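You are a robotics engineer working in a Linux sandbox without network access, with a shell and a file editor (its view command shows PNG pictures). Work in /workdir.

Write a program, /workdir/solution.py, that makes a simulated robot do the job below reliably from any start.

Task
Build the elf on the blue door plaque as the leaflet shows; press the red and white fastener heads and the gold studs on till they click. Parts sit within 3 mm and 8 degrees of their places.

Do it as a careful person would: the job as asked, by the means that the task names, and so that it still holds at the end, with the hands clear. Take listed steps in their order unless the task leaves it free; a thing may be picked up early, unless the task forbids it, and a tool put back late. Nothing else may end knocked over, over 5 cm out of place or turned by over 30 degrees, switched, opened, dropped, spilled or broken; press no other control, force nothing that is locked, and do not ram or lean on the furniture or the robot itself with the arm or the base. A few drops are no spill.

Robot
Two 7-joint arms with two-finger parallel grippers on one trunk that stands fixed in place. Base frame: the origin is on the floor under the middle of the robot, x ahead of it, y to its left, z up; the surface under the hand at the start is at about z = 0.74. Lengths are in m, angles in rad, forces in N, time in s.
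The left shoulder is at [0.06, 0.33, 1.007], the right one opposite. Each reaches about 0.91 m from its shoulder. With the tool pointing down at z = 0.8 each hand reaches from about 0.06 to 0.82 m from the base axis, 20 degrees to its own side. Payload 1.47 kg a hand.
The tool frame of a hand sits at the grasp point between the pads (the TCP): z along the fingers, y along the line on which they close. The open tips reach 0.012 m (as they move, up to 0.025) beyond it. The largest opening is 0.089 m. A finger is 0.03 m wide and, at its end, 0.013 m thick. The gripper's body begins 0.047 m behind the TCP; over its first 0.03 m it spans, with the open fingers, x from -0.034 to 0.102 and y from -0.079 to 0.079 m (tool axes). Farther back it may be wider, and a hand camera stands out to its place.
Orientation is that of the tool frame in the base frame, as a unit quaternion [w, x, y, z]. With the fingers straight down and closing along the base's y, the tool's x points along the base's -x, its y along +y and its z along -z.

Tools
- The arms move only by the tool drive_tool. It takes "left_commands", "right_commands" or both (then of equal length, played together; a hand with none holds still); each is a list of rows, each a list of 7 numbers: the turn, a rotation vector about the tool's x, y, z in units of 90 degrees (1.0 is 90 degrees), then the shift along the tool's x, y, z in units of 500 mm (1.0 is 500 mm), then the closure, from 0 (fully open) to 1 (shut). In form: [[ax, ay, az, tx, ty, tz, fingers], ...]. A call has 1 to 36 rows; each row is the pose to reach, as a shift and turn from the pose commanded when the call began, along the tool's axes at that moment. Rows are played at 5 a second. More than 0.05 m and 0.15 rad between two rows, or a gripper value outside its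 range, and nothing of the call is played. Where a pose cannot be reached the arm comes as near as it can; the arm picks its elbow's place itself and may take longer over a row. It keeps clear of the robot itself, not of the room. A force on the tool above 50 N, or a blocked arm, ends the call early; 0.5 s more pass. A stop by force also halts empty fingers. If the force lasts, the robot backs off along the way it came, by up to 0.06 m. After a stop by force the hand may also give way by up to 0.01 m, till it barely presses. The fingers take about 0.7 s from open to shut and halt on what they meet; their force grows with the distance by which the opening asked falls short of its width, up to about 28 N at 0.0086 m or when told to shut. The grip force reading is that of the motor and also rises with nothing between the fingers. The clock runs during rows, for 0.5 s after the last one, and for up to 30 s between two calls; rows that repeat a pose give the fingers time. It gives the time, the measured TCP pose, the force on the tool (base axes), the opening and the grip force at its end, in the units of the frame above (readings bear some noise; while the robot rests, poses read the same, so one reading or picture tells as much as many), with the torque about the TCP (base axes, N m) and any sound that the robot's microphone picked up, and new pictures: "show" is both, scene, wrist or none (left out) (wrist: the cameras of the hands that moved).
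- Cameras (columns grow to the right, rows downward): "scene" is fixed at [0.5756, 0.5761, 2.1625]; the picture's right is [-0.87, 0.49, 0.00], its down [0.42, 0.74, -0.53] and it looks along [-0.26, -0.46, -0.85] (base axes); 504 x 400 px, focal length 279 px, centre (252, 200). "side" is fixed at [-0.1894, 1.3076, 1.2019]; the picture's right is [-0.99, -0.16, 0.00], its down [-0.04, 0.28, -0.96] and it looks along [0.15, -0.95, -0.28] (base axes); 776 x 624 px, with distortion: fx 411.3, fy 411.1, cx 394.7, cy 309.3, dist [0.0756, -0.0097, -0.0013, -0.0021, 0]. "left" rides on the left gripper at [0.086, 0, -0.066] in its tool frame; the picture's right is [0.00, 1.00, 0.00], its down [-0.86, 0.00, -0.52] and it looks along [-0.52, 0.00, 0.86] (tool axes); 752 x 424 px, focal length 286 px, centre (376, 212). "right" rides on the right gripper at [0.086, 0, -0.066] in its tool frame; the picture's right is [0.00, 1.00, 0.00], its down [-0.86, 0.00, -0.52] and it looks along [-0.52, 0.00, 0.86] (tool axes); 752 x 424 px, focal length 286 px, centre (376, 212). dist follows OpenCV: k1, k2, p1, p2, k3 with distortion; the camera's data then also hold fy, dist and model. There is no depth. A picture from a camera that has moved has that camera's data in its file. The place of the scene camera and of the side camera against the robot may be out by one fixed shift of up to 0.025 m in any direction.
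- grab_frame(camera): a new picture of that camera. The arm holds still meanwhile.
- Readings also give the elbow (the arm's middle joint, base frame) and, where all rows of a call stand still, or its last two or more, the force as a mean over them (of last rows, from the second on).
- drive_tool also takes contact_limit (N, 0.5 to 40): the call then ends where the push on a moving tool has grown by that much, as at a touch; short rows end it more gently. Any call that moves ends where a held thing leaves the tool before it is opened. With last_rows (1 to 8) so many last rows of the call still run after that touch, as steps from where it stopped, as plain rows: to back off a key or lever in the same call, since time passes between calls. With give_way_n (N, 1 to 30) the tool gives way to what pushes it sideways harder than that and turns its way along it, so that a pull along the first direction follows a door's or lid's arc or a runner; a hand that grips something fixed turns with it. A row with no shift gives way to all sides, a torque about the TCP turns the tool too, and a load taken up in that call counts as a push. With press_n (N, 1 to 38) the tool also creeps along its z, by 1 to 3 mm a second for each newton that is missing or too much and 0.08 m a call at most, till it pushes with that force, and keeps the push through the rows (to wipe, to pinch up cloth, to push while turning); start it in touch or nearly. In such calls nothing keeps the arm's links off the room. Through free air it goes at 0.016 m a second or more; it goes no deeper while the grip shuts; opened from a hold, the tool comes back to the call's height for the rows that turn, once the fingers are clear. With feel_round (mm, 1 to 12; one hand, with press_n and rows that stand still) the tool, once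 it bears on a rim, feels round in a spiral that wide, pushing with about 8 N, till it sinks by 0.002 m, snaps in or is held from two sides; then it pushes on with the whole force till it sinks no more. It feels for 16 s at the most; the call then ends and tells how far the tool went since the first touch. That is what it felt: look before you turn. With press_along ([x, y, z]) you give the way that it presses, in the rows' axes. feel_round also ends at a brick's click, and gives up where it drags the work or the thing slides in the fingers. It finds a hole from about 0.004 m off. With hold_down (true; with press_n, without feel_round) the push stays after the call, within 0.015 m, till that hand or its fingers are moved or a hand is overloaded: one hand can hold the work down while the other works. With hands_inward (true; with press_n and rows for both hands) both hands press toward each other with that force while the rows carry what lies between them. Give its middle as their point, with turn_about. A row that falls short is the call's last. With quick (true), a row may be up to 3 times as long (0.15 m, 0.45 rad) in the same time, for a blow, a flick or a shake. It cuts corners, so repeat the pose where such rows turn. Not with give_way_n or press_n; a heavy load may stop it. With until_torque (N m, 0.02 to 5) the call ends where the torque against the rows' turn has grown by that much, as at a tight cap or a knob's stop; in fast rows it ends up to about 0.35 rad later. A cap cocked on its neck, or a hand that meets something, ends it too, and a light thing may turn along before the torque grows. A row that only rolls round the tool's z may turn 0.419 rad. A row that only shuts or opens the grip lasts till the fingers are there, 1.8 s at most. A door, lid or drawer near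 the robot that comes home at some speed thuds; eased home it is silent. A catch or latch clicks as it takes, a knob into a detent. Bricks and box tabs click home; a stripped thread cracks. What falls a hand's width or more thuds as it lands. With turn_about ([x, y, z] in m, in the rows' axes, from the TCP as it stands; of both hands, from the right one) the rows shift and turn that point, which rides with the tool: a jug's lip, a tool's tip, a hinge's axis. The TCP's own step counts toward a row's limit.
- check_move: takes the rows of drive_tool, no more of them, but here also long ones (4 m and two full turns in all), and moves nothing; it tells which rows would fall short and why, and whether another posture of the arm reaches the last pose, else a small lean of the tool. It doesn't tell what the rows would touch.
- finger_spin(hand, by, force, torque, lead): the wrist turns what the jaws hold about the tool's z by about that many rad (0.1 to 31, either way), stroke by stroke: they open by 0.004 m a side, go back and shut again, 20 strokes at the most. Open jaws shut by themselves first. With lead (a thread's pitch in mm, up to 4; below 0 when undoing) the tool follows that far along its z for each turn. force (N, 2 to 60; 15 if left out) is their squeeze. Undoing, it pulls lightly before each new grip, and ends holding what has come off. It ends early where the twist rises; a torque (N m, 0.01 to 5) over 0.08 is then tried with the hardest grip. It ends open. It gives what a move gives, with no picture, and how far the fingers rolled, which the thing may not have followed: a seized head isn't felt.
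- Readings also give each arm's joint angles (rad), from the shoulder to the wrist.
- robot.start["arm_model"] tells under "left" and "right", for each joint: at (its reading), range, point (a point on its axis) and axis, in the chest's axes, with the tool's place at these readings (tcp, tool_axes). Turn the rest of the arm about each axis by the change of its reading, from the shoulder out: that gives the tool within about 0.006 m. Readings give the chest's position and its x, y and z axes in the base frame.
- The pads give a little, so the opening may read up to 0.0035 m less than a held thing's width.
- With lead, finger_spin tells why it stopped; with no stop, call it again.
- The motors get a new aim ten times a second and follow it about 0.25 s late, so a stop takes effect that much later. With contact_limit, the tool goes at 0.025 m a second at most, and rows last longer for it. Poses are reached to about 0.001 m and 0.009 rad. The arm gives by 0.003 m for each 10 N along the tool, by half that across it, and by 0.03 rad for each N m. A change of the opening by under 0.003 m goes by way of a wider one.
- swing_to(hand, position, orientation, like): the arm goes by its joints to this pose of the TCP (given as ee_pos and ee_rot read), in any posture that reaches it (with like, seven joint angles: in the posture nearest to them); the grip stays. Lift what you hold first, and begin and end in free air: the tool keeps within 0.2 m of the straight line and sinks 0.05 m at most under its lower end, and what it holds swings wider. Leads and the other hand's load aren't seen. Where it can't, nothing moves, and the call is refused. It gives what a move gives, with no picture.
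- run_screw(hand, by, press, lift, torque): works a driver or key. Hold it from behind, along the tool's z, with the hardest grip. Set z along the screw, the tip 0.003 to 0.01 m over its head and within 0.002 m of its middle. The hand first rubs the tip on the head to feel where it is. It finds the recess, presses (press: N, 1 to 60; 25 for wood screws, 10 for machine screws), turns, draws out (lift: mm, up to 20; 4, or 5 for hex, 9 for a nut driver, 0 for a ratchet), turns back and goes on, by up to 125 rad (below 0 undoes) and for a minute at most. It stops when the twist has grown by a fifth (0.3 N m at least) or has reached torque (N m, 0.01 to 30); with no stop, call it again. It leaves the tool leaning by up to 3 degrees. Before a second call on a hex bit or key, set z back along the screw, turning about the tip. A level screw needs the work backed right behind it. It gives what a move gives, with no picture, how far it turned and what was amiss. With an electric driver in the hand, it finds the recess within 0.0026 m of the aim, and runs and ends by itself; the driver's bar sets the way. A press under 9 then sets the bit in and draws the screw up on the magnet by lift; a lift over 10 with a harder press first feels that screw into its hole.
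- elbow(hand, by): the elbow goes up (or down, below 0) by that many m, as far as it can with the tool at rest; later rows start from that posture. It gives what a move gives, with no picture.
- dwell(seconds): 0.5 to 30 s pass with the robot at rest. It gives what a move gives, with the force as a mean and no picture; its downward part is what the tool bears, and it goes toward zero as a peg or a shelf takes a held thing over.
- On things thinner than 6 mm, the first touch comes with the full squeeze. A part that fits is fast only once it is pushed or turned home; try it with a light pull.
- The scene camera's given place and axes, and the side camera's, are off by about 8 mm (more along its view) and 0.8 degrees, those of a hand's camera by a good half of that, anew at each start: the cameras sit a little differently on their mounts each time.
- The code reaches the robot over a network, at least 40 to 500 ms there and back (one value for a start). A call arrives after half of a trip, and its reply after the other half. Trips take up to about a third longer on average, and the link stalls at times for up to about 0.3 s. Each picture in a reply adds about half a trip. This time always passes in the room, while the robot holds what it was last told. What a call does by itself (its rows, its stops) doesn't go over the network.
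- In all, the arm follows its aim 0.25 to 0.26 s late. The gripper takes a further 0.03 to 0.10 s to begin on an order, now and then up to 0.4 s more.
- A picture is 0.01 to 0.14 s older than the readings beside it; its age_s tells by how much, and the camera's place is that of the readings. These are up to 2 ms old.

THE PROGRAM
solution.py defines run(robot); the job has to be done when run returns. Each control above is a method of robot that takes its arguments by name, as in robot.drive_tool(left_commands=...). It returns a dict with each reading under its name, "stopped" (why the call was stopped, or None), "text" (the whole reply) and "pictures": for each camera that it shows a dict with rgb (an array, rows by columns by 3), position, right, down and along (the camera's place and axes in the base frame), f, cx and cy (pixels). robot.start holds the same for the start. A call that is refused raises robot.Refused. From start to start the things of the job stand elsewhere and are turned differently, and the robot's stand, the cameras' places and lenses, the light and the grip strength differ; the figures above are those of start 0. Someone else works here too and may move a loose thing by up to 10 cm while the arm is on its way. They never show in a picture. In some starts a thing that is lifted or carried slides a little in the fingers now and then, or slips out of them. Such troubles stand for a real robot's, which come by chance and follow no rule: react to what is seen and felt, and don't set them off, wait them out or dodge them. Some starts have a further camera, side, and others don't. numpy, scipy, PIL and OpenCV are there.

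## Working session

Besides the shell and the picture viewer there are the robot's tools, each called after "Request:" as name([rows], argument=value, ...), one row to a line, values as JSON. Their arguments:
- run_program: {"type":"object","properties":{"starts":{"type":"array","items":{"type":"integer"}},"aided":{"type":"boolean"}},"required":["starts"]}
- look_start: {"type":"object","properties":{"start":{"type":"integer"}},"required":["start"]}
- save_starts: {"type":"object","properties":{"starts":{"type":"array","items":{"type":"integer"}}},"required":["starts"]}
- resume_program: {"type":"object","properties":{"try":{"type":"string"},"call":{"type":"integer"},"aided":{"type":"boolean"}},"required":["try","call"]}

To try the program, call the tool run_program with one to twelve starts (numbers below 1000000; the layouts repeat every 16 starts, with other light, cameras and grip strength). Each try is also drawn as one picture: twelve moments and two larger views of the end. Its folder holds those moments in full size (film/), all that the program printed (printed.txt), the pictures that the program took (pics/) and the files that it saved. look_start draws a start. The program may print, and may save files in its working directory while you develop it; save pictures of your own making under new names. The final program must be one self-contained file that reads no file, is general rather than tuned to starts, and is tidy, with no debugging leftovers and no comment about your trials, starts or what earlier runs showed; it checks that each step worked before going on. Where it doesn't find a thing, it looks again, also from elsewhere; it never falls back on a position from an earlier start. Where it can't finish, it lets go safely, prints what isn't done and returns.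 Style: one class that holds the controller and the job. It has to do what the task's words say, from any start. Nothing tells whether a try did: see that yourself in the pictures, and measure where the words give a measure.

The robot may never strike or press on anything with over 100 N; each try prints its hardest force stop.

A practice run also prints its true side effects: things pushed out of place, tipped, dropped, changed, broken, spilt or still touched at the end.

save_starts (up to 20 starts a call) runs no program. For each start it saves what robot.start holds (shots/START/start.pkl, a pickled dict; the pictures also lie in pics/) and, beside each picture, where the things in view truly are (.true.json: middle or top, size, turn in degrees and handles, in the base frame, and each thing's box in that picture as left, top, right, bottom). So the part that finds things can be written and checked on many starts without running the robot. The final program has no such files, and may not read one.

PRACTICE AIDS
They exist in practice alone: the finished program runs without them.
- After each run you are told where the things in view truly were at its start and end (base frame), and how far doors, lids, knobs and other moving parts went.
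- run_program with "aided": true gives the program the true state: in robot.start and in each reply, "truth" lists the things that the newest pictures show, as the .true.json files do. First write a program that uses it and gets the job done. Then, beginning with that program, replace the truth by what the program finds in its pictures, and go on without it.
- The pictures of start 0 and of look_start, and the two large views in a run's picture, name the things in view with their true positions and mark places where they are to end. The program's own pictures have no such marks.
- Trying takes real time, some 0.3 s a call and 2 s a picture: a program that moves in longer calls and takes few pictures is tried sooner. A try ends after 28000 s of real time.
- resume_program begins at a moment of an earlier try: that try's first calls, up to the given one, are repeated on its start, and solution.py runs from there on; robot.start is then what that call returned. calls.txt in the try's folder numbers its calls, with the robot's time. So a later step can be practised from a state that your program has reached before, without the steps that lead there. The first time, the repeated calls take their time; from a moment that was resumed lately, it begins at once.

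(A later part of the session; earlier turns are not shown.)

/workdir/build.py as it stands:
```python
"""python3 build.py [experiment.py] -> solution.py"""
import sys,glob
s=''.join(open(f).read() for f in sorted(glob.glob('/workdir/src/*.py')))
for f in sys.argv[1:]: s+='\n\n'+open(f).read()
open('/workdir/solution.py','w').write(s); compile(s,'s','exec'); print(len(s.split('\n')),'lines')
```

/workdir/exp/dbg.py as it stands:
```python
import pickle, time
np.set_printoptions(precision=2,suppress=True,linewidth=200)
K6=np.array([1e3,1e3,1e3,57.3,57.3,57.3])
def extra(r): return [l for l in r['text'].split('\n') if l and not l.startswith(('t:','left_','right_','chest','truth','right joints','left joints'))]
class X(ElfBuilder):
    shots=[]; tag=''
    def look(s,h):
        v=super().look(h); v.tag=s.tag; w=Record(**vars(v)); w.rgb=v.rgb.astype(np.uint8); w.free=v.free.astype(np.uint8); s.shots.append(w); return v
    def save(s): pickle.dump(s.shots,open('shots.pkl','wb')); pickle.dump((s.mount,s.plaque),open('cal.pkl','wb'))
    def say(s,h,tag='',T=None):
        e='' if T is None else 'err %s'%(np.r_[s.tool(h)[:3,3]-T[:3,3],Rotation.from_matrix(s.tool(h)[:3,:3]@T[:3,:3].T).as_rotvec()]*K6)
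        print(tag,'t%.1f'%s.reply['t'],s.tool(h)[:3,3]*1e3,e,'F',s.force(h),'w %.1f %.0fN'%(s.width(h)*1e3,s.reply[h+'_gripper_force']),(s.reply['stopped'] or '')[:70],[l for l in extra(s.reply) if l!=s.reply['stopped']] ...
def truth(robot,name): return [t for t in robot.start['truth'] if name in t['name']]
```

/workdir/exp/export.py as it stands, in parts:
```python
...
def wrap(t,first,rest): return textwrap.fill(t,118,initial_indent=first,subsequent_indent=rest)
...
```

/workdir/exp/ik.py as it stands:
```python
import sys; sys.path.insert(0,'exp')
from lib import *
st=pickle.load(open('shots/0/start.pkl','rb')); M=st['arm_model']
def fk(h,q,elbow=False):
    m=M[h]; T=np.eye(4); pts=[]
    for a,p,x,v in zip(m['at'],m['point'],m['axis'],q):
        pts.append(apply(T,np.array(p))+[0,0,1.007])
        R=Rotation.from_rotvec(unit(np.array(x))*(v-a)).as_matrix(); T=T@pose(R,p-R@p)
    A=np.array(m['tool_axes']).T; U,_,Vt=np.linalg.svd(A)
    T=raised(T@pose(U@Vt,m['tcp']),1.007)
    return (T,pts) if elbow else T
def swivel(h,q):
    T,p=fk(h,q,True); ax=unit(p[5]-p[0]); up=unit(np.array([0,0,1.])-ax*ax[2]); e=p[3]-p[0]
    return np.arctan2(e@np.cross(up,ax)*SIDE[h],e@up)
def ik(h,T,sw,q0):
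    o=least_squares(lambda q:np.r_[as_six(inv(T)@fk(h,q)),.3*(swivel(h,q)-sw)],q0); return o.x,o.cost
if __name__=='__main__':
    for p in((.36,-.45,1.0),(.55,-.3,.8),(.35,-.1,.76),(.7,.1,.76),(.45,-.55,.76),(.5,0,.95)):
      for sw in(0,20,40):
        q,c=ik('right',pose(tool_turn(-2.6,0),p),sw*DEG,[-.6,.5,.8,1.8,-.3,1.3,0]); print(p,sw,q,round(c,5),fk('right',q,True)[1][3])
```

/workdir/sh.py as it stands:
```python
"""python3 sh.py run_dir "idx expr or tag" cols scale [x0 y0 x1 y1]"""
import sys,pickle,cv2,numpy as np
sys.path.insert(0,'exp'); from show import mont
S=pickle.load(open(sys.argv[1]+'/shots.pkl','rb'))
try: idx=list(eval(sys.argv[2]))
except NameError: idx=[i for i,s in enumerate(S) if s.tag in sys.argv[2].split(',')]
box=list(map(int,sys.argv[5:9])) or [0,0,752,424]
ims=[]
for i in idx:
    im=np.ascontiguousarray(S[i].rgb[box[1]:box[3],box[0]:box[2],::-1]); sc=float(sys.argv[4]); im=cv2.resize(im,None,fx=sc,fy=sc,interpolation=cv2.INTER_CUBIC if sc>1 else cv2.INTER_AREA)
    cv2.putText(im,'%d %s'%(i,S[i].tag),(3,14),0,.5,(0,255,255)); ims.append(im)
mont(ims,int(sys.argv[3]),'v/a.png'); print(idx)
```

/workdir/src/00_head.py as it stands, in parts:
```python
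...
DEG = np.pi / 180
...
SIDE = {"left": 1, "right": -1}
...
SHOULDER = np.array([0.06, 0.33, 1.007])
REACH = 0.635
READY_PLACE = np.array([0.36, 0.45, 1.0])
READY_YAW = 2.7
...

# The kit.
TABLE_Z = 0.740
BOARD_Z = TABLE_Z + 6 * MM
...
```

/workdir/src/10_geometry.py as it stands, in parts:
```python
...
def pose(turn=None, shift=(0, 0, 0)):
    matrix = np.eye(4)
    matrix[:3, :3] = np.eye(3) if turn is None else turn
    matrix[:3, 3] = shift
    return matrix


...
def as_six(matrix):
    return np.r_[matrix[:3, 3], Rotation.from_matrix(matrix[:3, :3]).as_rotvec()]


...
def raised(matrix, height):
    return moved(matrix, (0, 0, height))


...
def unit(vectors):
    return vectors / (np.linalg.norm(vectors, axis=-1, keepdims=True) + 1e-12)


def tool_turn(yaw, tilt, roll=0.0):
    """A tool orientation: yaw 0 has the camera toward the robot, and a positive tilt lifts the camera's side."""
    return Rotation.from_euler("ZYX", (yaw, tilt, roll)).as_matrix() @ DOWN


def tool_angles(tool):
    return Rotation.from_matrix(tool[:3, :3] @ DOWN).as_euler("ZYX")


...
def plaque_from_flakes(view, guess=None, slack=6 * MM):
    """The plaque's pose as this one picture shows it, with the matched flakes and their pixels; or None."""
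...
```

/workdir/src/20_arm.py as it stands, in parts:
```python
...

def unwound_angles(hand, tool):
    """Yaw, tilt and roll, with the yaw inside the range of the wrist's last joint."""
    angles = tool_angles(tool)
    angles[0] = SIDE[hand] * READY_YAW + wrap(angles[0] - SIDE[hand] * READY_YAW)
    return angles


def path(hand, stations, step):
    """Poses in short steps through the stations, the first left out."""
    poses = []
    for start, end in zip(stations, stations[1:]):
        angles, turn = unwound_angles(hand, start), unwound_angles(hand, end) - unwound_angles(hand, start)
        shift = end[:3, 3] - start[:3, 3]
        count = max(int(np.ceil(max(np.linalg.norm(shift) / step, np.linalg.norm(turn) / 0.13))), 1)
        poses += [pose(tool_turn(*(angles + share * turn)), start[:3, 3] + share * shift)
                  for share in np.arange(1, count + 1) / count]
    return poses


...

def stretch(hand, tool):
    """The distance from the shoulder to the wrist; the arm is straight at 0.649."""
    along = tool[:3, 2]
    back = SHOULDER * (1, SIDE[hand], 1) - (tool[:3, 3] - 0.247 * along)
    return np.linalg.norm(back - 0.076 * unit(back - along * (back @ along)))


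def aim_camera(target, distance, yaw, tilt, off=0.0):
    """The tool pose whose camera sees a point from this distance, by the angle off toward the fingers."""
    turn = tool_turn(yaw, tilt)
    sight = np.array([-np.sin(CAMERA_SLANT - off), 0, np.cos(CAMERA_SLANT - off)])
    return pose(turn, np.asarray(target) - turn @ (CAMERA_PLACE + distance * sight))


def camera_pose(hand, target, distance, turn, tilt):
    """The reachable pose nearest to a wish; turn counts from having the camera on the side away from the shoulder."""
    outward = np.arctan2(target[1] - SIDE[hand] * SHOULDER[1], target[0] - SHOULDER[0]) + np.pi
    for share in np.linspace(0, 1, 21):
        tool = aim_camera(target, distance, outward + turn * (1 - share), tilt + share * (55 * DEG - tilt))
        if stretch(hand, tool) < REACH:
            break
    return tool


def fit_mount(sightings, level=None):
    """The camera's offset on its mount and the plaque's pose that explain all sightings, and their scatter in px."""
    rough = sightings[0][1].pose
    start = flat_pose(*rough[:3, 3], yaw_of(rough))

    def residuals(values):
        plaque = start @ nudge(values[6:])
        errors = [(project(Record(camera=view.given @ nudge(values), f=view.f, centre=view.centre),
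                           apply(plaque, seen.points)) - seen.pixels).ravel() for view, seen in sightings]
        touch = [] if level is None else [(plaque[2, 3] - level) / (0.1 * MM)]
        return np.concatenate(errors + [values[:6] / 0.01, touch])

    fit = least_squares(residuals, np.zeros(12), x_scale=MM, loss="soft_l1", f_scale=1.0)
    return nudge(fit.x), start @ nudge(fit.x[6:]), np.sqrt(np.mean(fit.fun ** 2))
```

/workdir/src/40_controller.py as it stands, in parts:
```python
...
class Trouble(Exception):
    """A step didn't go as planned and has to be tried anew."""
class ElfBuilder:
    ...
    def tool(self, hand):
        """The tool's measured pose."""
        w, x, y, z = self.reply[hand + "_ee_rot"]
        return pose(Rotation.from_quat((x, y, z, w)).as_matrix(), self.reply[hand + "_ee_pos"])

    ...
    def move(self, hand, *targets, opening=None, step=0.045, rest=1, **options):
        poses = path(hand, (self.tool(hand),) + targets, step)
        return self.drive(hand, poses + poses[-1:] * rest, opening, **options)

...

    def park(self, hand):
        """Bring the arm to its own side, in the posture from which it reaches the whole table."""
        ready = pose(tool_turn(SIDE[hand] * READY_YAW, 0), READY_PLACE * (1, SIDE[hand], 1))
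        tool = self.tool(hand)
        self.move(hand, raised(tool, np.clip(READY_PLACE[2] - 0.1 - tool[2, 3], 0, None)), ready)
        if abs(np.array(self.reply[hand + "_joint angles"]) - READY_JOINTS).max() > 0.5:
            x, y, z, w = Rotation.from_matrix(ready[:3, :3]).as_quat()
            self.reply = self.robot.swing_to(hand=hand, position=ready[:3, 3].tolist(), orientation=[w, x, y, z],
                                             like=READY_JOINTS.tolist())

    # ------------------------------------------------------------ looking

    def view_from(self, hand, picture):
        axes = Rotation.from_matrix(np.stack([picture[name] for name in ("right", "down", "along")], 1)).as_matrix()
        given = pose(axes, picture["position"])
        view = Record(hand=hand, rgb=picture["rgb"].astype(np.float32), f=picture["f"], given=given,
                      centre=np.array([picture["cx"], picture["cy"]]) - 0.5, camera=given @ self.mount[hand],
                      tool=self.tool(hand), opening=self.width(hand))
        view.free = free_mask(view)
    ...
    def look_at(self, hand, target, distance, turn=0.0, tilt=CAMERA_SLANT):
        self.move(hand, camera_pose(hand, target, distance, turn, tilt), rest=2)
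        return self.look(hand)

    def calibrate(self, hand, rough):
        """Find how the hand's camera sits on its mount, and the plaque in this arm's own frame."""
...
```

View /workdir/v/a.png

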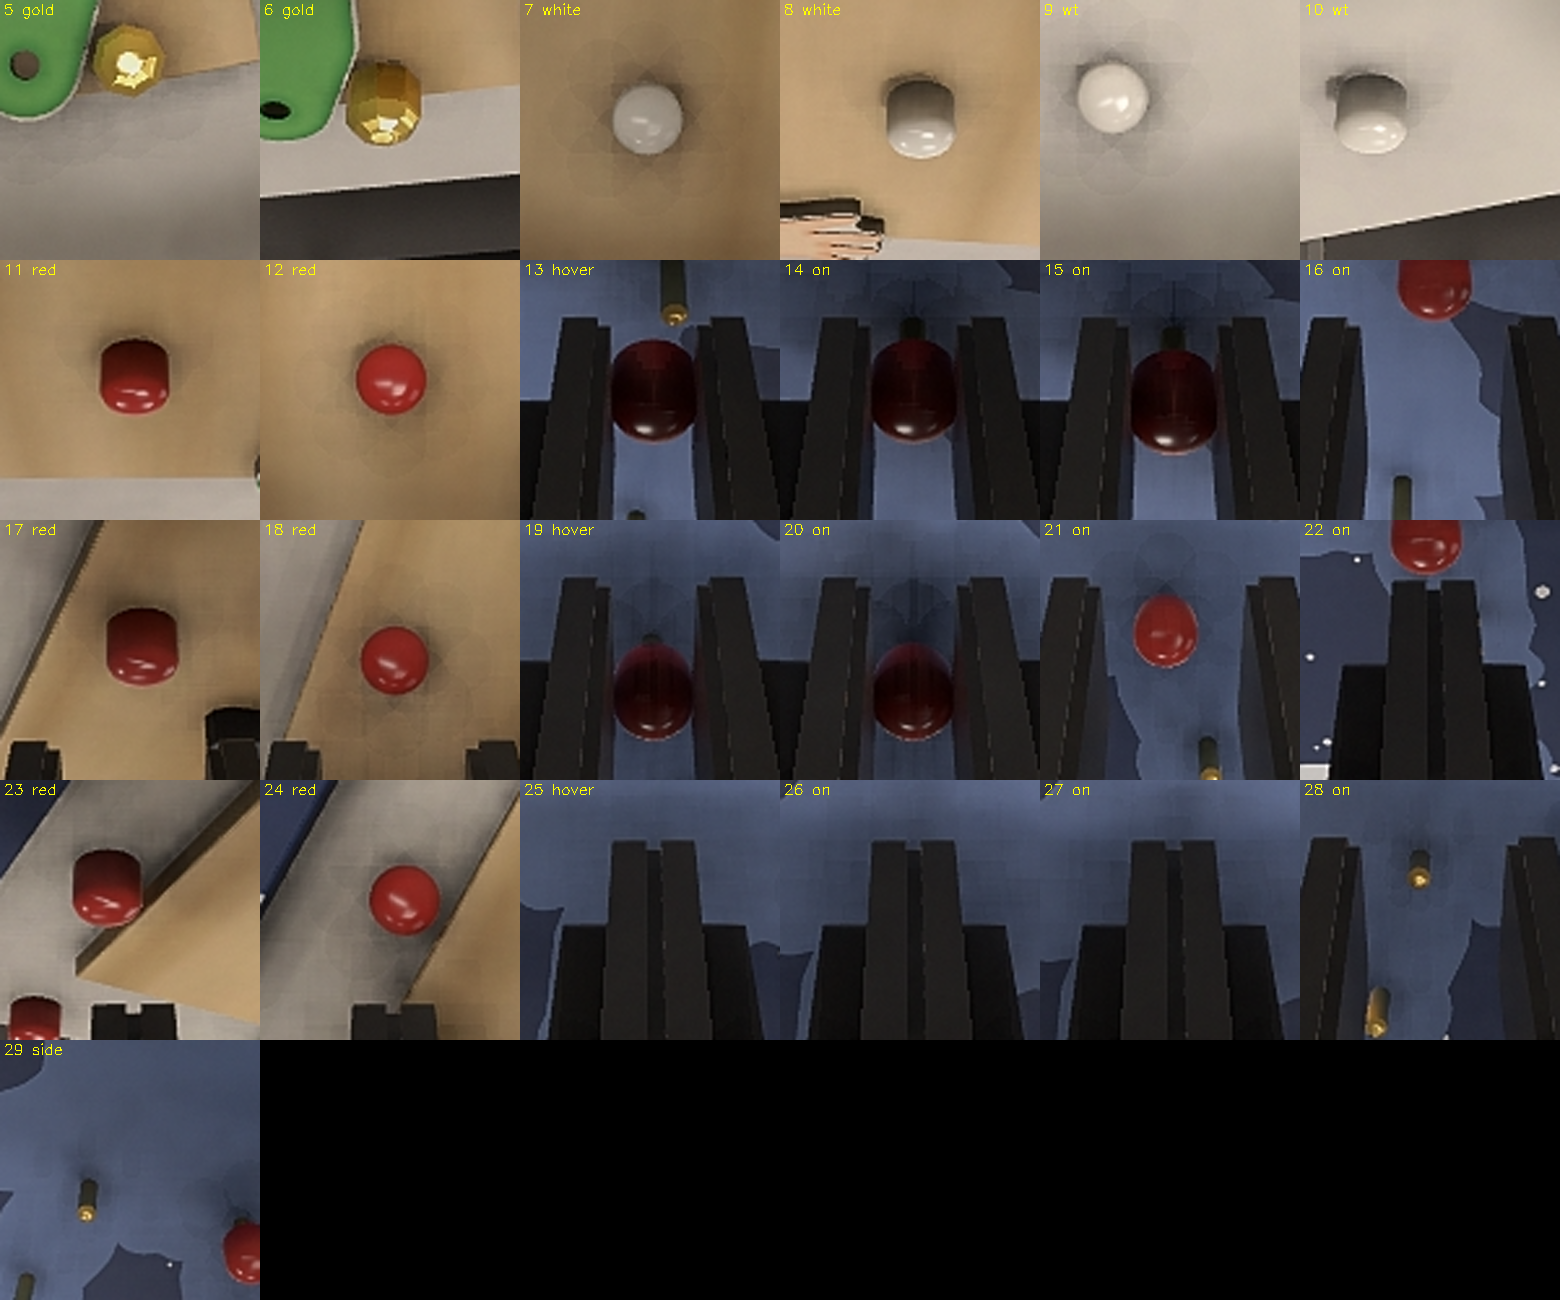

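```bash
cd /workdir
cat > exp/e6.py <<'E'
def run(robot):
    b=X(robot)
    for h in SIDE:
        b.tag='start'; v=b.view_from(h,robot.start['pictures'][h]); s=plaque_from_flakes(v)
        if s: rough=s.pose
    pickle.dump(robot.start['truth'],open('truth.pkl','wb'))
    for h in SIDE: b.park(h)
    try:
      for h in SIDE:
        b.tag='cal'; S,sc=b.calibrate(h,rough); print(h,len(S),'scatter %.2f'%sc,as_six(b.mount[h])*K6,as_six(b.plaque[h])*K6,b.reply[h+'_joint angles'])
        p=b.plaque[h][:3,3]
        b.tag='leaflet'; b.move(h,pose(tool_turn(np.pi,75*DEG),p+[0.0,SIDE[h]*0.1,0.13]) if h=='right' else pose(tool_turn(np.pi,55*DEG),p+[0.0,0.1,0.16]),rest=2); b.look(h)
        b.tag='survey'
        for dx,dy,tilt in((.1,.22,31),(.1,.46,31),(-.12,.46,12),(-.12,.22,12)):
            b.look_at(h,p+[dx,SIDE[h]*dy,0],0.28,0,tilt*DEG); print(b.reply[h+'_joint angles'],extra(b.reply))
        b.park(h)
    finally: b.save()
E
python3 build.py exp/dbg.py exp/common.py exp/e6.py
```

```text
823 lines
```

Request:
run_program(starts=[16,17], aided=true)

```text
start 16: the program ran to its end; ended at 80 s after 49 calls; force stops 0; side effects: none; picture: runs/010_start16/film.png
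truly, at the start (base frame, m): door plaque middle [0.552, 0.025, 0.756], turned -90.0 degrees; elf hand middle [0.39, -0.24, 0.749], turned -3.0 degrees; elf boot middle [0.688, -0.406, 0.749], turned 49.0 degrees; elf hand middle [0.528, 0.512, 0.748], turned -119.0 degrees; elf boot middle [0.553, 0.242, 0.753], turned -108.0 degrees; elf sleeve middle [0.416, -0.376, 0.749], turned 162.0 degrees; elf sleeve middle [0.768, 0.02, 0.743], turned -87.0 degrees; elf thigh middle [0.393, 0.332, 0.743], turned 69.0 degrees; elf thigh middle [0.429, 0.458, 0.752], turned -58.0 degrees; elf tunic middle [0.619, -0.233, 0.763], turned -177.0 degrees; elf head middle [0.739, 0.386, 0.757], turned 100.0 degrees; fastener head middle [0.443, -0.328, 0.751], turned 47.0 degrees; fastener head middle [0.36, -0.135, 0.745], turned -31.0 degrees; fastener head middle [0.55, -0.149, 0.751], turned -105.0 degrees; fastener head middle [0.424, -0.123, 0.745], turned 28.0 degrees; fastener head middle [0.454, -0.28, 0.751], turned 144.0 degrees
truly, at the end (base frame, m): door plaque middle [0.552, 0.025, 0.756], turned -90.0 degrees; elf hand middle [0.39, -0.24, 0.749], turned -3.0 degrees; elf boot middle [0.688, -0.406, 0.749], turned 49.0 degrees; elf hand middle [0.528, 0.512, 0.748], turned -119.0 degrees; elf boot middle [0.553, 0.242, 0.753], turned -108.0 degrees; elf sleeve middle [0.416, -0.376, 0.749], turned 162.0 degrees; elf sleeve middle [0.768, 0.02, 0.743], turned -87.0 degrees; elf thigh middle [0.393, 0.332, 0.743], turned 69.0 degrees; elf thigh middle [0.429, 0.458, 0.752], turned -58.0 degrees; elf tunic middle [0.619, -0.233, 0.763], turned -177.0 degrees; elf head middle [0.739, 0.386, 0.757], turned 100.0 degrees; fastener head middle [0.399, -0.451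, 0.745], turned -103.0 degrees; large stud middle [0.395, -0.39, 0.752], turned -92.0 degrees; parts board middle [0.579, 0.36, 0.747], turned -93.0 degrees; cow catcher middle [0.436, -0.71, 0.753], turned -84.0 degrees; parts board middle [0.552, -0.275, 0.747], turned -90.0 degrees
left 5 scatter 0.11 [-3.88 -0.98 -2.13  0.08 -0.32 -0.48] [551.4   26.24 752.96   0.     0.06 -89.91] [0.077, 0.182, 0.421, 2.231, -2.82, 0.035, 2.724]
[-0.15, 0.072, 0.286, 2.3, -0.058, 0.237, 0.038] []
[-0.333, 0.106, 0.075, 2.255, -0.03, 0.237, 0.03] []
[-0.464, -0.26, 0.063, 2.47, 0.03, 0.721, -0.023] []
[-0.087, -0.346, 0.309, 2.536, 0.148, 0.733, -0.108] []
right 5 scatter 0.14 [ 0.34  0.93  0.7   0.29  0.06 -0.23] [552.36  24.44 755.38   0.07   0.06 -90.04] [0.38, 0.251, 0.295, 2.546, 0.199, -0.44, -0.202]
[1.353, 0.227, -1.117, 2.229, 0.581, 0.311, -0.436] []
[1.08, 0.243, -1.237, 2.253, 0.627, 0.314, -0.457] []
[1.84, 0.562, -2.187, 2.484, 0.634, 0.876, -0.485] []
[2.286, 0.66, -2.046, 2.438, 0.766, 0.953, -0.576] []

start 17: the program ran to its end; ended at 104 s after 47 calls; force stops 0; side effects: none; picture: runs/010_start17/film.png
truly, at the start (base frame, m): door plaque middle [0.602, 0.075, 0.756], turned -90.0 degrees; elf hand middle [0.61, -0.401, 0.743], turned -98.0 degrees; elf boot middle [0.72, -0.32, 0.757], turned 80.0 degrees; elf hand middle [0.561, 0.454, 0.758], turned -143.0 degrees; elf boot middle [0.612, 0.277, 0.749], turned -66.0 degrees; elf sleeve middle [0.474, -0.239, 0.749], turned -131.0 degrees; elf sleeve middle [0.456, 0.359, 0.749], turned 55.0 degrees; elf thigh middle [0.456, 0.259, 0.748], turned 47.0 degrees; elf thigh middle [0.476, 0.562, 0.743], turned 112.0 degrees; elf tunic middle [0.643, -0.146, 0.761], turned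 174.0 degrees; elf head middle [0.724, 0.434, 0.762], turned 127.0 degrees; fastener head middle [0.534, -0.34, 0.751], turned -139.0 degrees; fastener head middle [0.75, -0.073, 0.745], turned 177.0 degrees; fastener head middle [0.811, -0.222, 0.745], turned 136.0 degrees; fastener head middle [0.548, -0.22, 0.751], turned -133.0 degrees; fastener head middle [0.409, -0.137, 0.745], turned 61.0 degrees
truly, at the end (base frame, m): door plaque middle [0.602, 0.075, 0.756], turned -90.0 degrees; elf hand middle [0.61, -0.401, 0.743], turned -98.0 degrees; elf boot middle [0.72, -0.32, 0.757], turned 80.0 degrees; elf hand middle [0.561, 0.454, 0.758], turned -143.0 degrees; elf boot middle [0.612, 0.277, 0.749], turned -66.0 degrees; elf sleeve middle [0.474, -0.239, 0.749], turned -131.0 degrees; elf sleeve middle [0.456, 0.359, 0.749], turned 55.0 degrees; elf thigh middle [0.456, 0.259, 0.748], turned 47.0 degrees; elf thigh middle [0.476, 0.562, 0.743], turned 112.0 degrees; elf tunic middle [0.643, -0.146, 0.761], turned 174.0 degrees; elf head middle [0.724, 0.434, 0.762], turned 127.0 degrees; cow catcher middle [0.486, -0.66, 0.753], turned -84.0 degrees; parts board middle [0.61, 0.398, 0.747], turned -83.0 degrees; cab roof middle [0.595, -0.625, 0.75], turned -94.0 degrees; coal bunker middle [0.485, -0.755, 0.755], turned -95.0 degrees; parts board middle [0.602, -0.225, 0.747], turned -90.0 degrees
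left 5 scatter 0.19 [ 1.13  4.19  2.    0.37 -0.08  0.2 ] [601.49  74.2  753.6    0.18  -0.05 -90.09] [0.054, 0.232, 0.339, 2.166, -2.855, 0.028, 2.765]
[-0.433, 0.22, 0.487, 2.129, -0.286, 0.283, 0.215] []
[-0.641, 0.314, 0.339, 1.983, -0.269, 0.332, 0.192] []
[-0.787, -0.052, 0.33, 2.257, 0.035, 0.717, -0.028] []
[-0.522, -0.216, 0.595, 2.391, 0.194, 0.737, -0.141] []
right 4 scatter 0.08 [-0.73 -2.4  -7.31 -0.1   0.23  0.11] [601.37  76.09 755.43   0.1   -0.01 -90.11] [0.588, 0.391, 0.061, 2.302, 0.035, -0.337, -0.045]
[1.056, 0.386, -0.805, 1.988, 0.654, 0.393, -0.464] []
[0.859, 0.335, -0.955, 2.093, 0.658, 0.363, -0.471] []
[1.925, 0.396, -2.103, 2.374, 0.49, 0.817, -0.36] []
[2.107, 0.333, -1.763, 2.238, 0.478, 0.813, -0.351] []
```

```bash
cd /workdir; ls runs; python3 sh.py runs/010_start16 leaflet,survey 2 1
```

```text
002_start2
003_start0
004_start1
004_start2
005_start0
006_start0
007_start0
008_start0
009_start0
010_start16
010_start17
[5, 6, 7, 8, 9, 15, 16, 17, 18, 19]
```

View /workdir/v/a.png

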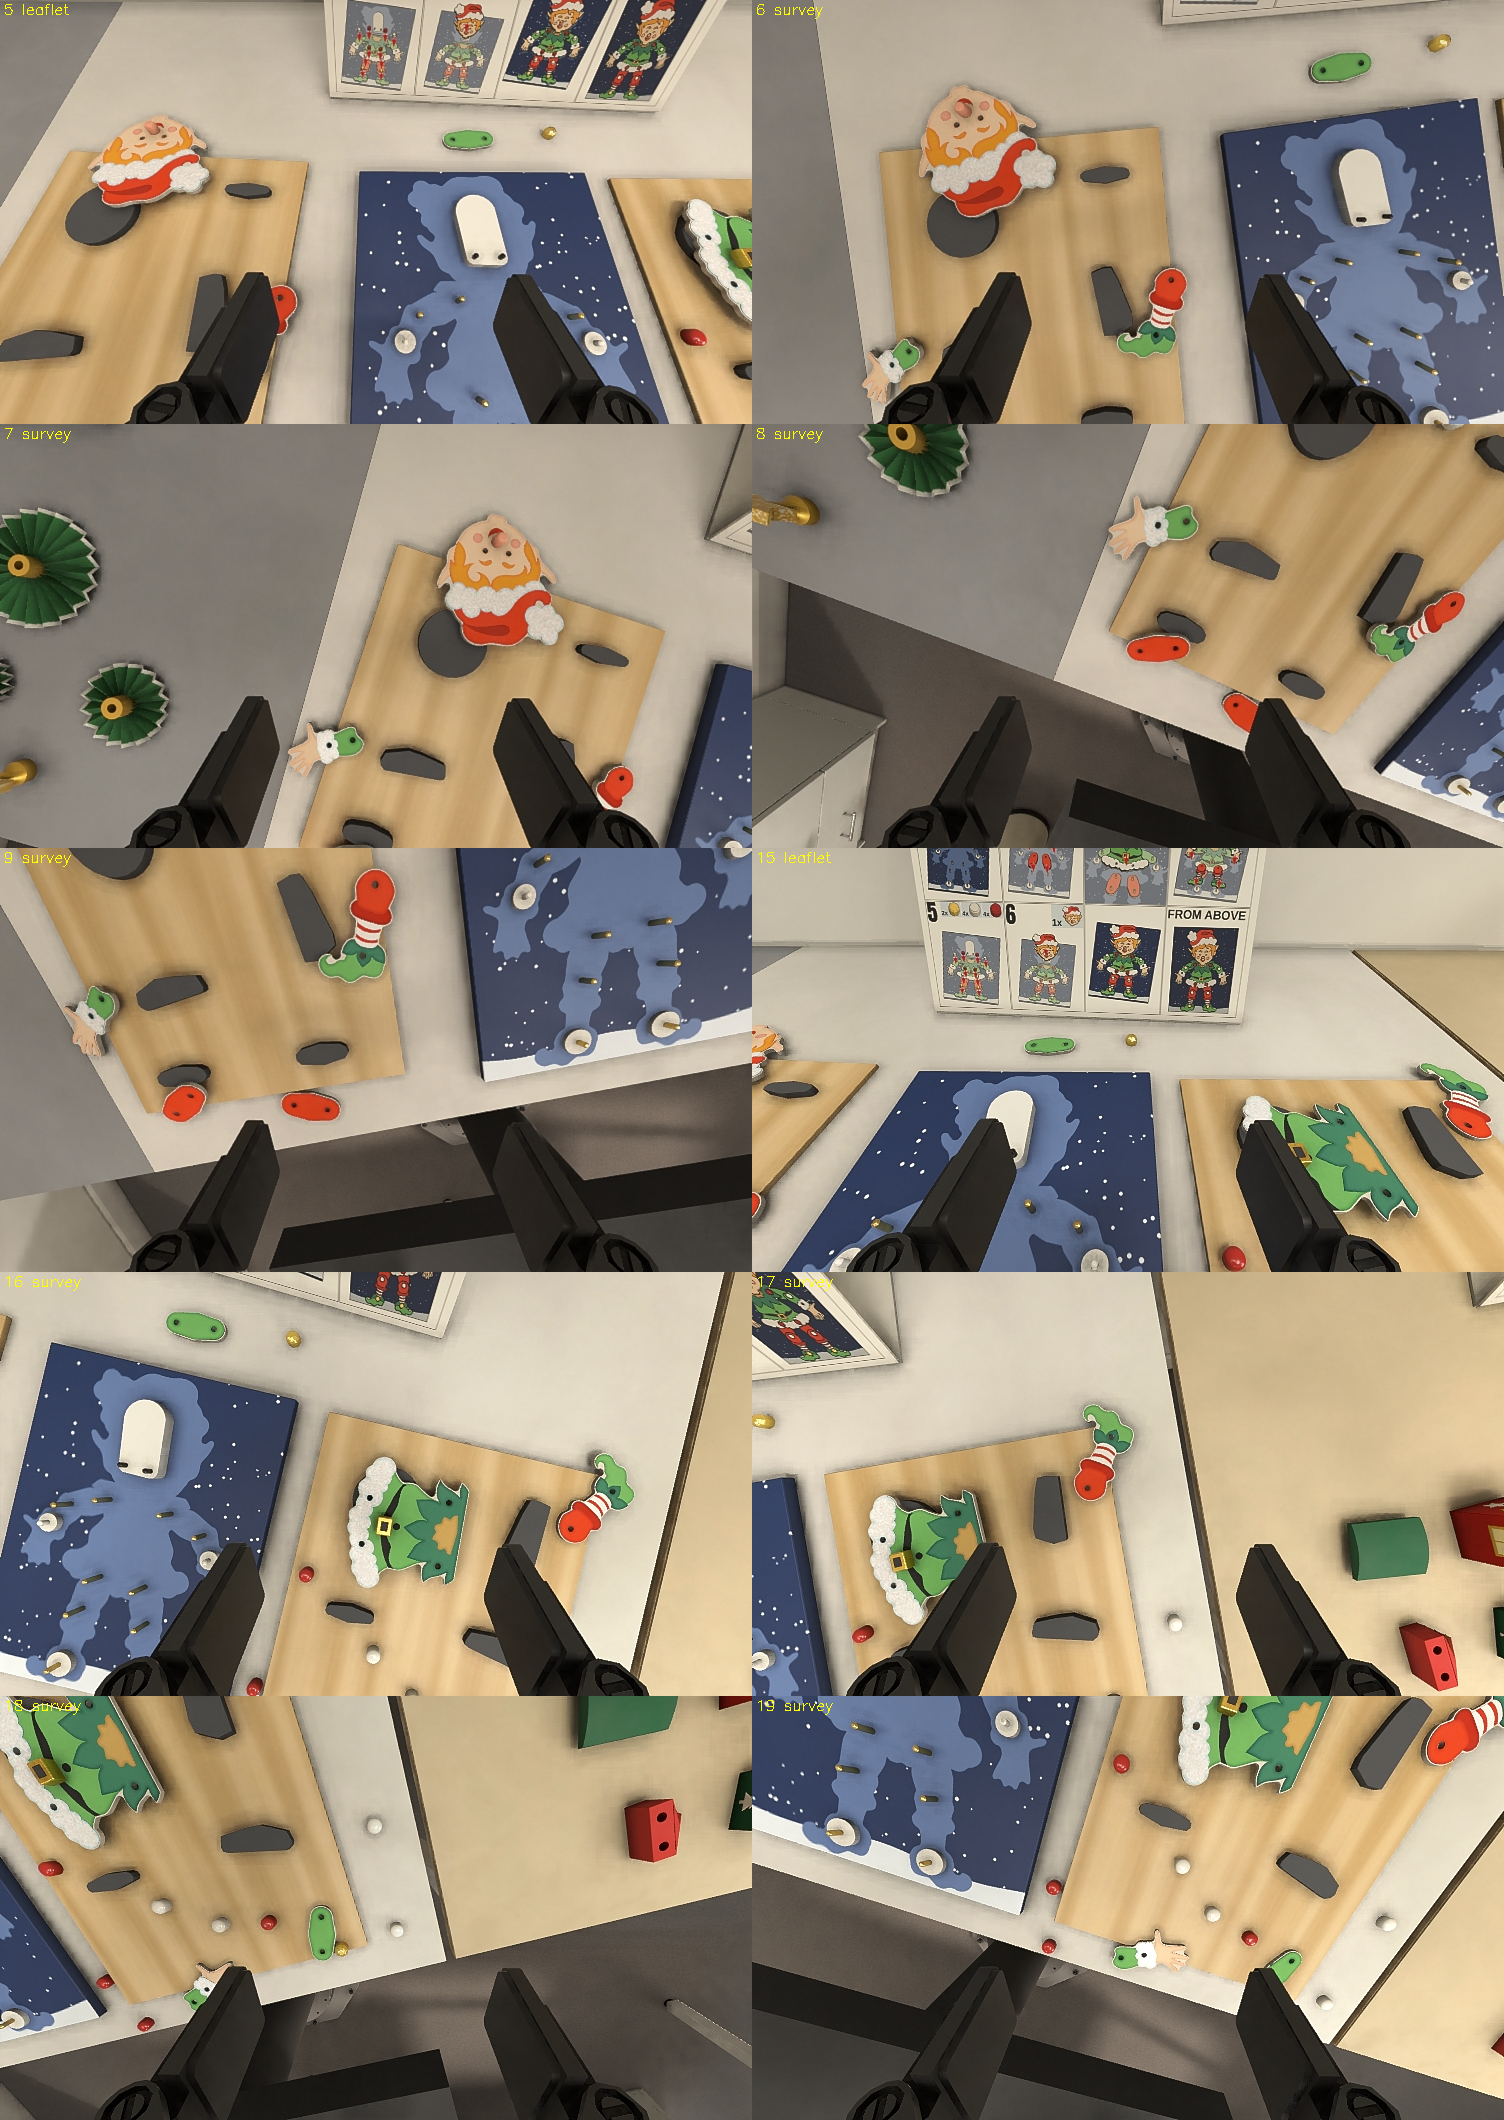

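```bash
cd /workdir; python3 - <<'E'
s=open('src/20_arm.py').read()
a=s.index('def unwound_angles'); b=s.index('def path(')
s=s[:a]+'''def outward(hand, places):
    """The yaw that has the camera on the side away from the shoulder; the wrist's last joint is centred there."""
    places = np.asarray(places)
    return np.arctan2(places[..., 1] - SIDE[hand] * SHOULDER[1], places[..., 0] - SHOULDER[0]) + np.pi


def unwound_angles(hand, tool):
    """Yaw, tilt and roll, with the yaw inside the range of the wrist's last joint."""
    angles, middle = tool_angles(tool), outward(hand, tool[:3, 3])
    angles[0] = middle + wrap(angles[0] - middle)
    return angles


'''+s[b:]
a=s.index('def stretch'); b=s.index('def aim_camera(')
s=s[:a]+'''def arm_shape(hand, tools):
    """How the arm stands at these tool poses with its elbow up: shoulder to wrist, the wrist's bend and its twist."""
    along = tools[..., :3, 2]
    flange = tools[..., :3, 3] - 0.247 * along - SHOULDER * (1, SIDE[hand], 1)
    forearm = unit(flange)
    for _ in range(3):
        across = unit(forearm - along * (forearm * along).sum(-1, keepdims=True))
        wrist = flange - 0.076 * across
        span = np.linalg.norm(wrist, axis=-1)
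        droop = np.arccos(np.clip((0.3512 ** 2 + span ** 2 - 0.2977 ** 2) / (2 * 0.3512 * span), -1, 1))
        slope = (np.arcsin(wrist[..., 2] / span) - droop - 12.75 * DEG)[..., None]
        level = unit(wrist[..., :2])
        forearm = np.concatenate([level * np.cos(slope), np.sin(slope)], -1)
    above = np.concatenate([-level * np.sin(slope), np.cos(slope)], -1)
    bend = np.arccos((forearm * along).sum(-1))
    # A tool that points above the forearm's line gets there only by way of the straight wrist.
    bend = np.where(-(along * above).sum(-1) < -0.5 * np.sin(bend), -bend, bend)
    twist = np.arctan2((across * tools[..., :3, 1]).sum(-1), (across * tools[..., :3, 0]).sum(-1))
    return Record(span=span, bend=bend, twist=twist, bearing=np.arctan2(level[..., 1], level[..., 0]))


def strain(hand, tools):
    """0 for a pose that the arm takes with ease, rising to 1 at its limits."""
    arm = arm_shape(hand, tools)
    yaw = wrap(np.arctan2(-tools[..., 0, 1], tools[..., 1, 1]) + np.pi - outward(hand, tools[..., :3, 3]) - np.pi)
    return np.max([(arm.span - 0.60) / (REACH - 0.60), (0.24 - arm.span) / 0.04, (0.5 - arm.bend) / 0.25,
                   (np.maximum(abs(arm.twist), abs(yaw)) - 2.0) / 0.7, np.zeros_like(yaw)], 0)


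'''+s[b:]
a=s.index('def camera_pose'); b=s.index('def fit_mount(')
s=s[:a]+'''def camera_pose(hand, target, distance, turn, tilt):
    """The easy pose from which the camera sees a point nearly as wished; turn counts from the outward yaw."""
    options = [(turn + more, lean) for more in np.arange(-2, 2.1, 0.2) for lean in np.arange(-20, 56, 3) * DEG]
    tools = np.array([aim_camera(target, distance, outward(hand, target) + yaw, lean) for yaw, lean in options])
    costs = [0.25 * abs(yaw - turn) + 1.5 * abs(lean - tilt) for yaw, lean in options]
    load = strain(hand, tools)
    return tools[np.argmin(costs + 0.3 * load + 10 * (load > 0.9))]


'''+s[b:]
open('src/20_arm.py','w').write(s)
E
cat > /tmp/a.py <<'E'
import sys; sys.path.insert(0,'exp')
from ik import *
rng=np.random.default_rng(0)
for h in SIDE:
  for i in range(12):
    q=np.array([rng.uniform(-.5,.8),rng.uniform(-.3,1.1),0,0,rng.uniform(-.8,.8),rng.uniform(.3,1.4),rng.uniform(-2.9,2.9)]); q[3]=2.3-1.3*q[1]+rng.uniform(-.3,.1)
    T,p=fk(h,q,True); a=arm_shape(h,T); print(q,'span %.3f %.3f bend %.2f twist %.2f bearing %.2f'%(np.linalg.norm(p[5]-p[0]),a.span,a.bend,a.twist,a.bearing),'yaw %.2f'%(unwound_angles(h,T)[0]-outward(h,T[:3,3])),'%.2f'%wrap(np.arctan2(-T[0,1],T[1,1])-outward(h,T[:3,3])),'%.2f'%strain(h,T))
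t=time.time(); camera_pose('left',np.array([.5,.3,.75]),.2,0,.5); print(time.time()-t)
E
python3 /tmp/a.py
```

```text
[ 0.33  0.08  0.    2.26 -0.73  0.32  1.82] span 0.389 0.384 bend 0.32 twist 1.68 bearing -0.35 yaw 1.26 1.07 0.73
[0.29 0.72 0.   1.06 0.07 1.33 1.83] span 0.614 0.614 bend 1.33 twist 1.83 bearing -0.29 yaw 1.87 1.87 0.39
[ 0.61 -0.25  0.    2.55  0.37  0.49  2.11] span 0.313 0.312 bend 0.49 twist 2.15 bearing -0.60 yaw 2.41 2.47 0.66
[-0.11  0.29  0.    1.88 -0.75  0.44  0.99] span 0.481 0.478 bend 0.43 twist 0.91 bearing 0.10 yaw 0.32 0.37 0.26
[0.3  0.24 0.   1.95 0.8  1.38 1.08] span 0.465 0.464 bend 1.38 twist 1.09 bearing -0.30 yaw 1.84 1.70 0.00
[ 0.39  0.24  0.    1.81 -0.58  1.09  0.15] span 0.496 0.496 bend 1.09 twist 0.13 bearing -0.40 yaw -0.31 -0.31 0.00
[0.13 0.95 0.   0.9  0.69 0.69 0.41] span 0.629 0.628 bend 0.69 twist 0.44 bearing -0.13 yaw 0.95 0.83 0.81
[ 0.27  0.17  0.    2.02 -0.17  1.28 -1.58] span 0.448 0.448 bend 1.28 twist -1.59 bearing -0.27 yaw -1.77 -1.72 0.00
[-0.39  0.87  0.    0.9   0.46  0.56  2.18] span 0.629 0.629 bend 0.56 twist 2.20 bearing 0.39 yaw 2.33 2.63 0.90
[-0.06 -0.09  0.    2.14 -0.08  1.18 -1.56] span 0.421 0.421 bend 1.18 twist -1.56 bearing 0.06 yaw -1.64 -1.63 0.00
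[ 0.03 -0.02  0.    2.3  -0.65  0.94 -1.17] span 0.380 0.380 bend 0.94 twist -1.19 bearing -0.03 yaw -1.79 -1.80 0.00
[-0.24  1.02  0.    1.05 -0.22  0.42  0.75] span 0.615 0.615 bend 0.42 twist 0.74 bearing 0.24 yaw 0.68 0.49 0.44
[ 0.07  1.04  0.    1.05 -0.    0.77  0.7 ] span 0.615 0.615 bend 0.77 twist -0.70 bearing 0.07 yaw -0.72 -0.68 0.43
[0.73 0.34 0.   1.87 0.41 0.85 0.17] span 0.483 0.483 bend 0.85 twist -0.18 bearing 0.73 yaw -0.52 -0.53 0.00
[ 0.04  0.73  0.    1.34  0.34  1.33 -2.23] span 0.578 0.578 bend 1.33 twist 2.23 bearing 0.04 yaw 1.98 1.99 0.33
[ 0.71  1.06  0.    1.01 -0.78  1.25  2.79] span 0.619 0.619 bend 1.25 twist -2.78 bearing 0.71 yaw -2.40 -2.11 1.12
[-0.31  1.06  0.    0.71  0.62  1.2  -0.12] span 0.641 0.641 bend 1.20 twist 0.11 bearing -0.31 yaw -0.27 -0.16 1.17
[ 0.54  0.99  0.    1.08 -0.37  0.89 -0.33] span 0.612 0.612 bend 0.89 twist 0.34 bearing 0.54 yaw 0.62 0.61 0.33
[-0.45  0.72  0.    1.06  0.18  0.33  1.27] span 0.614 0.613 bend 0.33 twist -1.29 bearing -0.45 yaw -1.46 -1.33 0.68
[0.49 0.42 0.   1.48 0.69 0.37 1.98] span 0.557 0.554 bend 0.37 twist -2.07 bearing 0.47 yaw -2.31 -2.67 0.96
[-0.05  0.3   0.    1.7   0.75  0.92 -1.4 ] span 0.517 0.516 bend 0.92 twist 1.38 bearing -0.06 yaw 0.82 0.85 0.00
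[ 0.65  0.02  0.    2.2  -0.6   0.62  0.5 ] span 0.405 0.404 bend 0.62 twist -0.46 bearing 0.66 yaw 0.10 -0.04 0.00
[ 0.55  0.48  0.    1.62 -0.34  0.75  1.85] span 0.533 0.532 bend 0.75 twist -1.84 bearing 0.55 yaw -1.61 -1.54 0.00
[0.75 0.22 0.   1.78 0.08 0.95 2.02] span 0.502 0.502 bend 0.95 twist -2.02 bearing 0.75 yaw -2.07 -2.10 0.14
0.032421112060546875
```

```bash
cd /workdir; python3 - <<'E'
s=open('src/20_arm.py').read()
s=s.replace("wrap(np.arctan2(-tools[..., 0, 1], tools[..., 1, 1]) + np.pi - outward(hand, tools[..., :3, 3]) - np.pi)","wrap(np.arctan2(-tools[..., 0, 1], tools[..., 1, 1]) - outward(hand, tools[..., :3, 3]))")
open('src/20_arm.py','w').write(s)
s=open('src/40_controller.py').read()
a=s.index('    def park('); b=s.index('    # ------------------------------------------------------------ looking')
s=s[:a]+'''    def joints(self, hand):
        return np.array(self.reply[hand + "_joint angles"])

    def raise_elbow(self, hand):
        """Swing in place to the posture with the elbow up, from which no joint's end is near."""
        tool = self.tool(hand)
        self.move(hand, raised(tool, max(SWING_Z - tool[2, 3], 0)))
        tool = self.tool(hand)
        arm, joints = arm_shape(hand, tool), self.joints(hand)
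        like = np.array([-SIDE[hand] * arm.bearing, 0.2, 0, joints[3], 0, abs(arm.bend), SIDE[hand] * arm.twist])
        x, y, z, w = Rotation.from_matrix(tool[:3, :3]).as_quat()
        self.reply = self.robot.swing_to(hand=hand, position=tool[:3, 3].tolist(), orientation=[w, x, y, z],
                                         like=like.tolist())

    def travel(self, hand, target, **options):
        """Go through free air to a pose, by way of the higher of the two ends."""
        for _ in range(3):
            tool = self.tool(hand)
            top = max(tool[2, 3], target[2, 3])
            arrived = self.move(hand, raised(tool, top - tool[2, 3]), raised(target, top - target[2, 3]), target,
                                **options)
            if arrived and (abs(self.joints(hand)) < EASY_JOINTS).all():
                return
            self.raise_elbow(hand)
        raise Trouble(f"the {hand} arm doesn't get to its place")

    def park(self, hand):
        place = PARKING * (1, SIDE[hand], 1)
        self.travel(hand, pose(tool_turn(outward(hand, place), 0), place))

'''+s[b:]
s=s.replace("self.move(hand, camera_pose(hand, target, distance, turn, tilt), rest=2)","self.travel(hand, camera_pose(hand, target, distance, turn, tilt), rest=2)")
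open('src/40_controller.py','w').write(s)
s=open('src/00_head.py').read()
a=s.index('READY_PLACE'); b=s.index('\n# The kit')
s=s[:a]+'''PARKING = np.array([0.42, 0.52, 1.0])
SWING_Z = 0.9
EASY_JOINTS = np.array([1.7, 2.0, 1.6, 3.05, 2.2, 2.9, 2.95])
'''+s[b:]
open('src/00_head.py','w').write(s)
s=open('src/20_arm.py').read()
s=s.replace('''        count = max(int(np.ceil(max(np.linalg.norm(shift) / step, np.linalg.norm(turn) / 0.13))), 1)
''','''        count = int(np.ceil(max(np.linalg.norm(shift) / step, np.linalg.norm(turn) / 0.13) - 1e-6))
''').replace("for share in np.arange(1, count + 1) / count]\n    return poses","for share in np.arange(1, count + 1) / max(count, 1)]\n    return poses or [stations[-1]]")
open('src/20_arm.py','w').write(s)
E
cat > exp/e6.py <<'E'
def run(robot):
    b=X(robot)
    for h in SIDE:
        b.tag='start'; v=b.view_from(h,robot.start['pictures'][h]); s=plaque_from_flakes(v)
        if s: rough=s.pose
    pickle.dump(robot.start['truth'],open('truth.pkl','wb'))
    re=b.raise_elbow
    def f(h): j=b.joints(h); re(h); print('SWING',j,b.joints(h))
    b.raise_elbow=f
    for h in SIDE: b.park(h)
    try:
      for h in SIDE:
        b.tag='cal'; S,sc=b.calibrate(h,rough); print(h,len(S),'scatter %.2f'%sc,as_six(b.mount[h])*K6,as_six(b.plaque[h])*K6)
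        p=b.plaque[h][:3,3]
        b.tag='leaflet'; b.travel(h,pose(tool_turn(np.pi,75*DEG),p+[0.1 if p[0]>.6 else .14,-0.03,0.13]) if h=='right' else pose(tool_turn(np.pi,60*DEG),p+[0.05,0.1,0.16]),rest=2); b.look(h)
        b.tag='survey'
        for dx,dy in((.1,.22),(.1,.46),(-.09,.46),(-.09,.22)):
            b.look_at(h,p+[dx,SIDE[h]*dy,0],0.28)
        b.park(h)
    finally: b.save()
E
python3 build.py exp/dbg.py exp/common.py exp/e6.py
```

```text
873 lines
```

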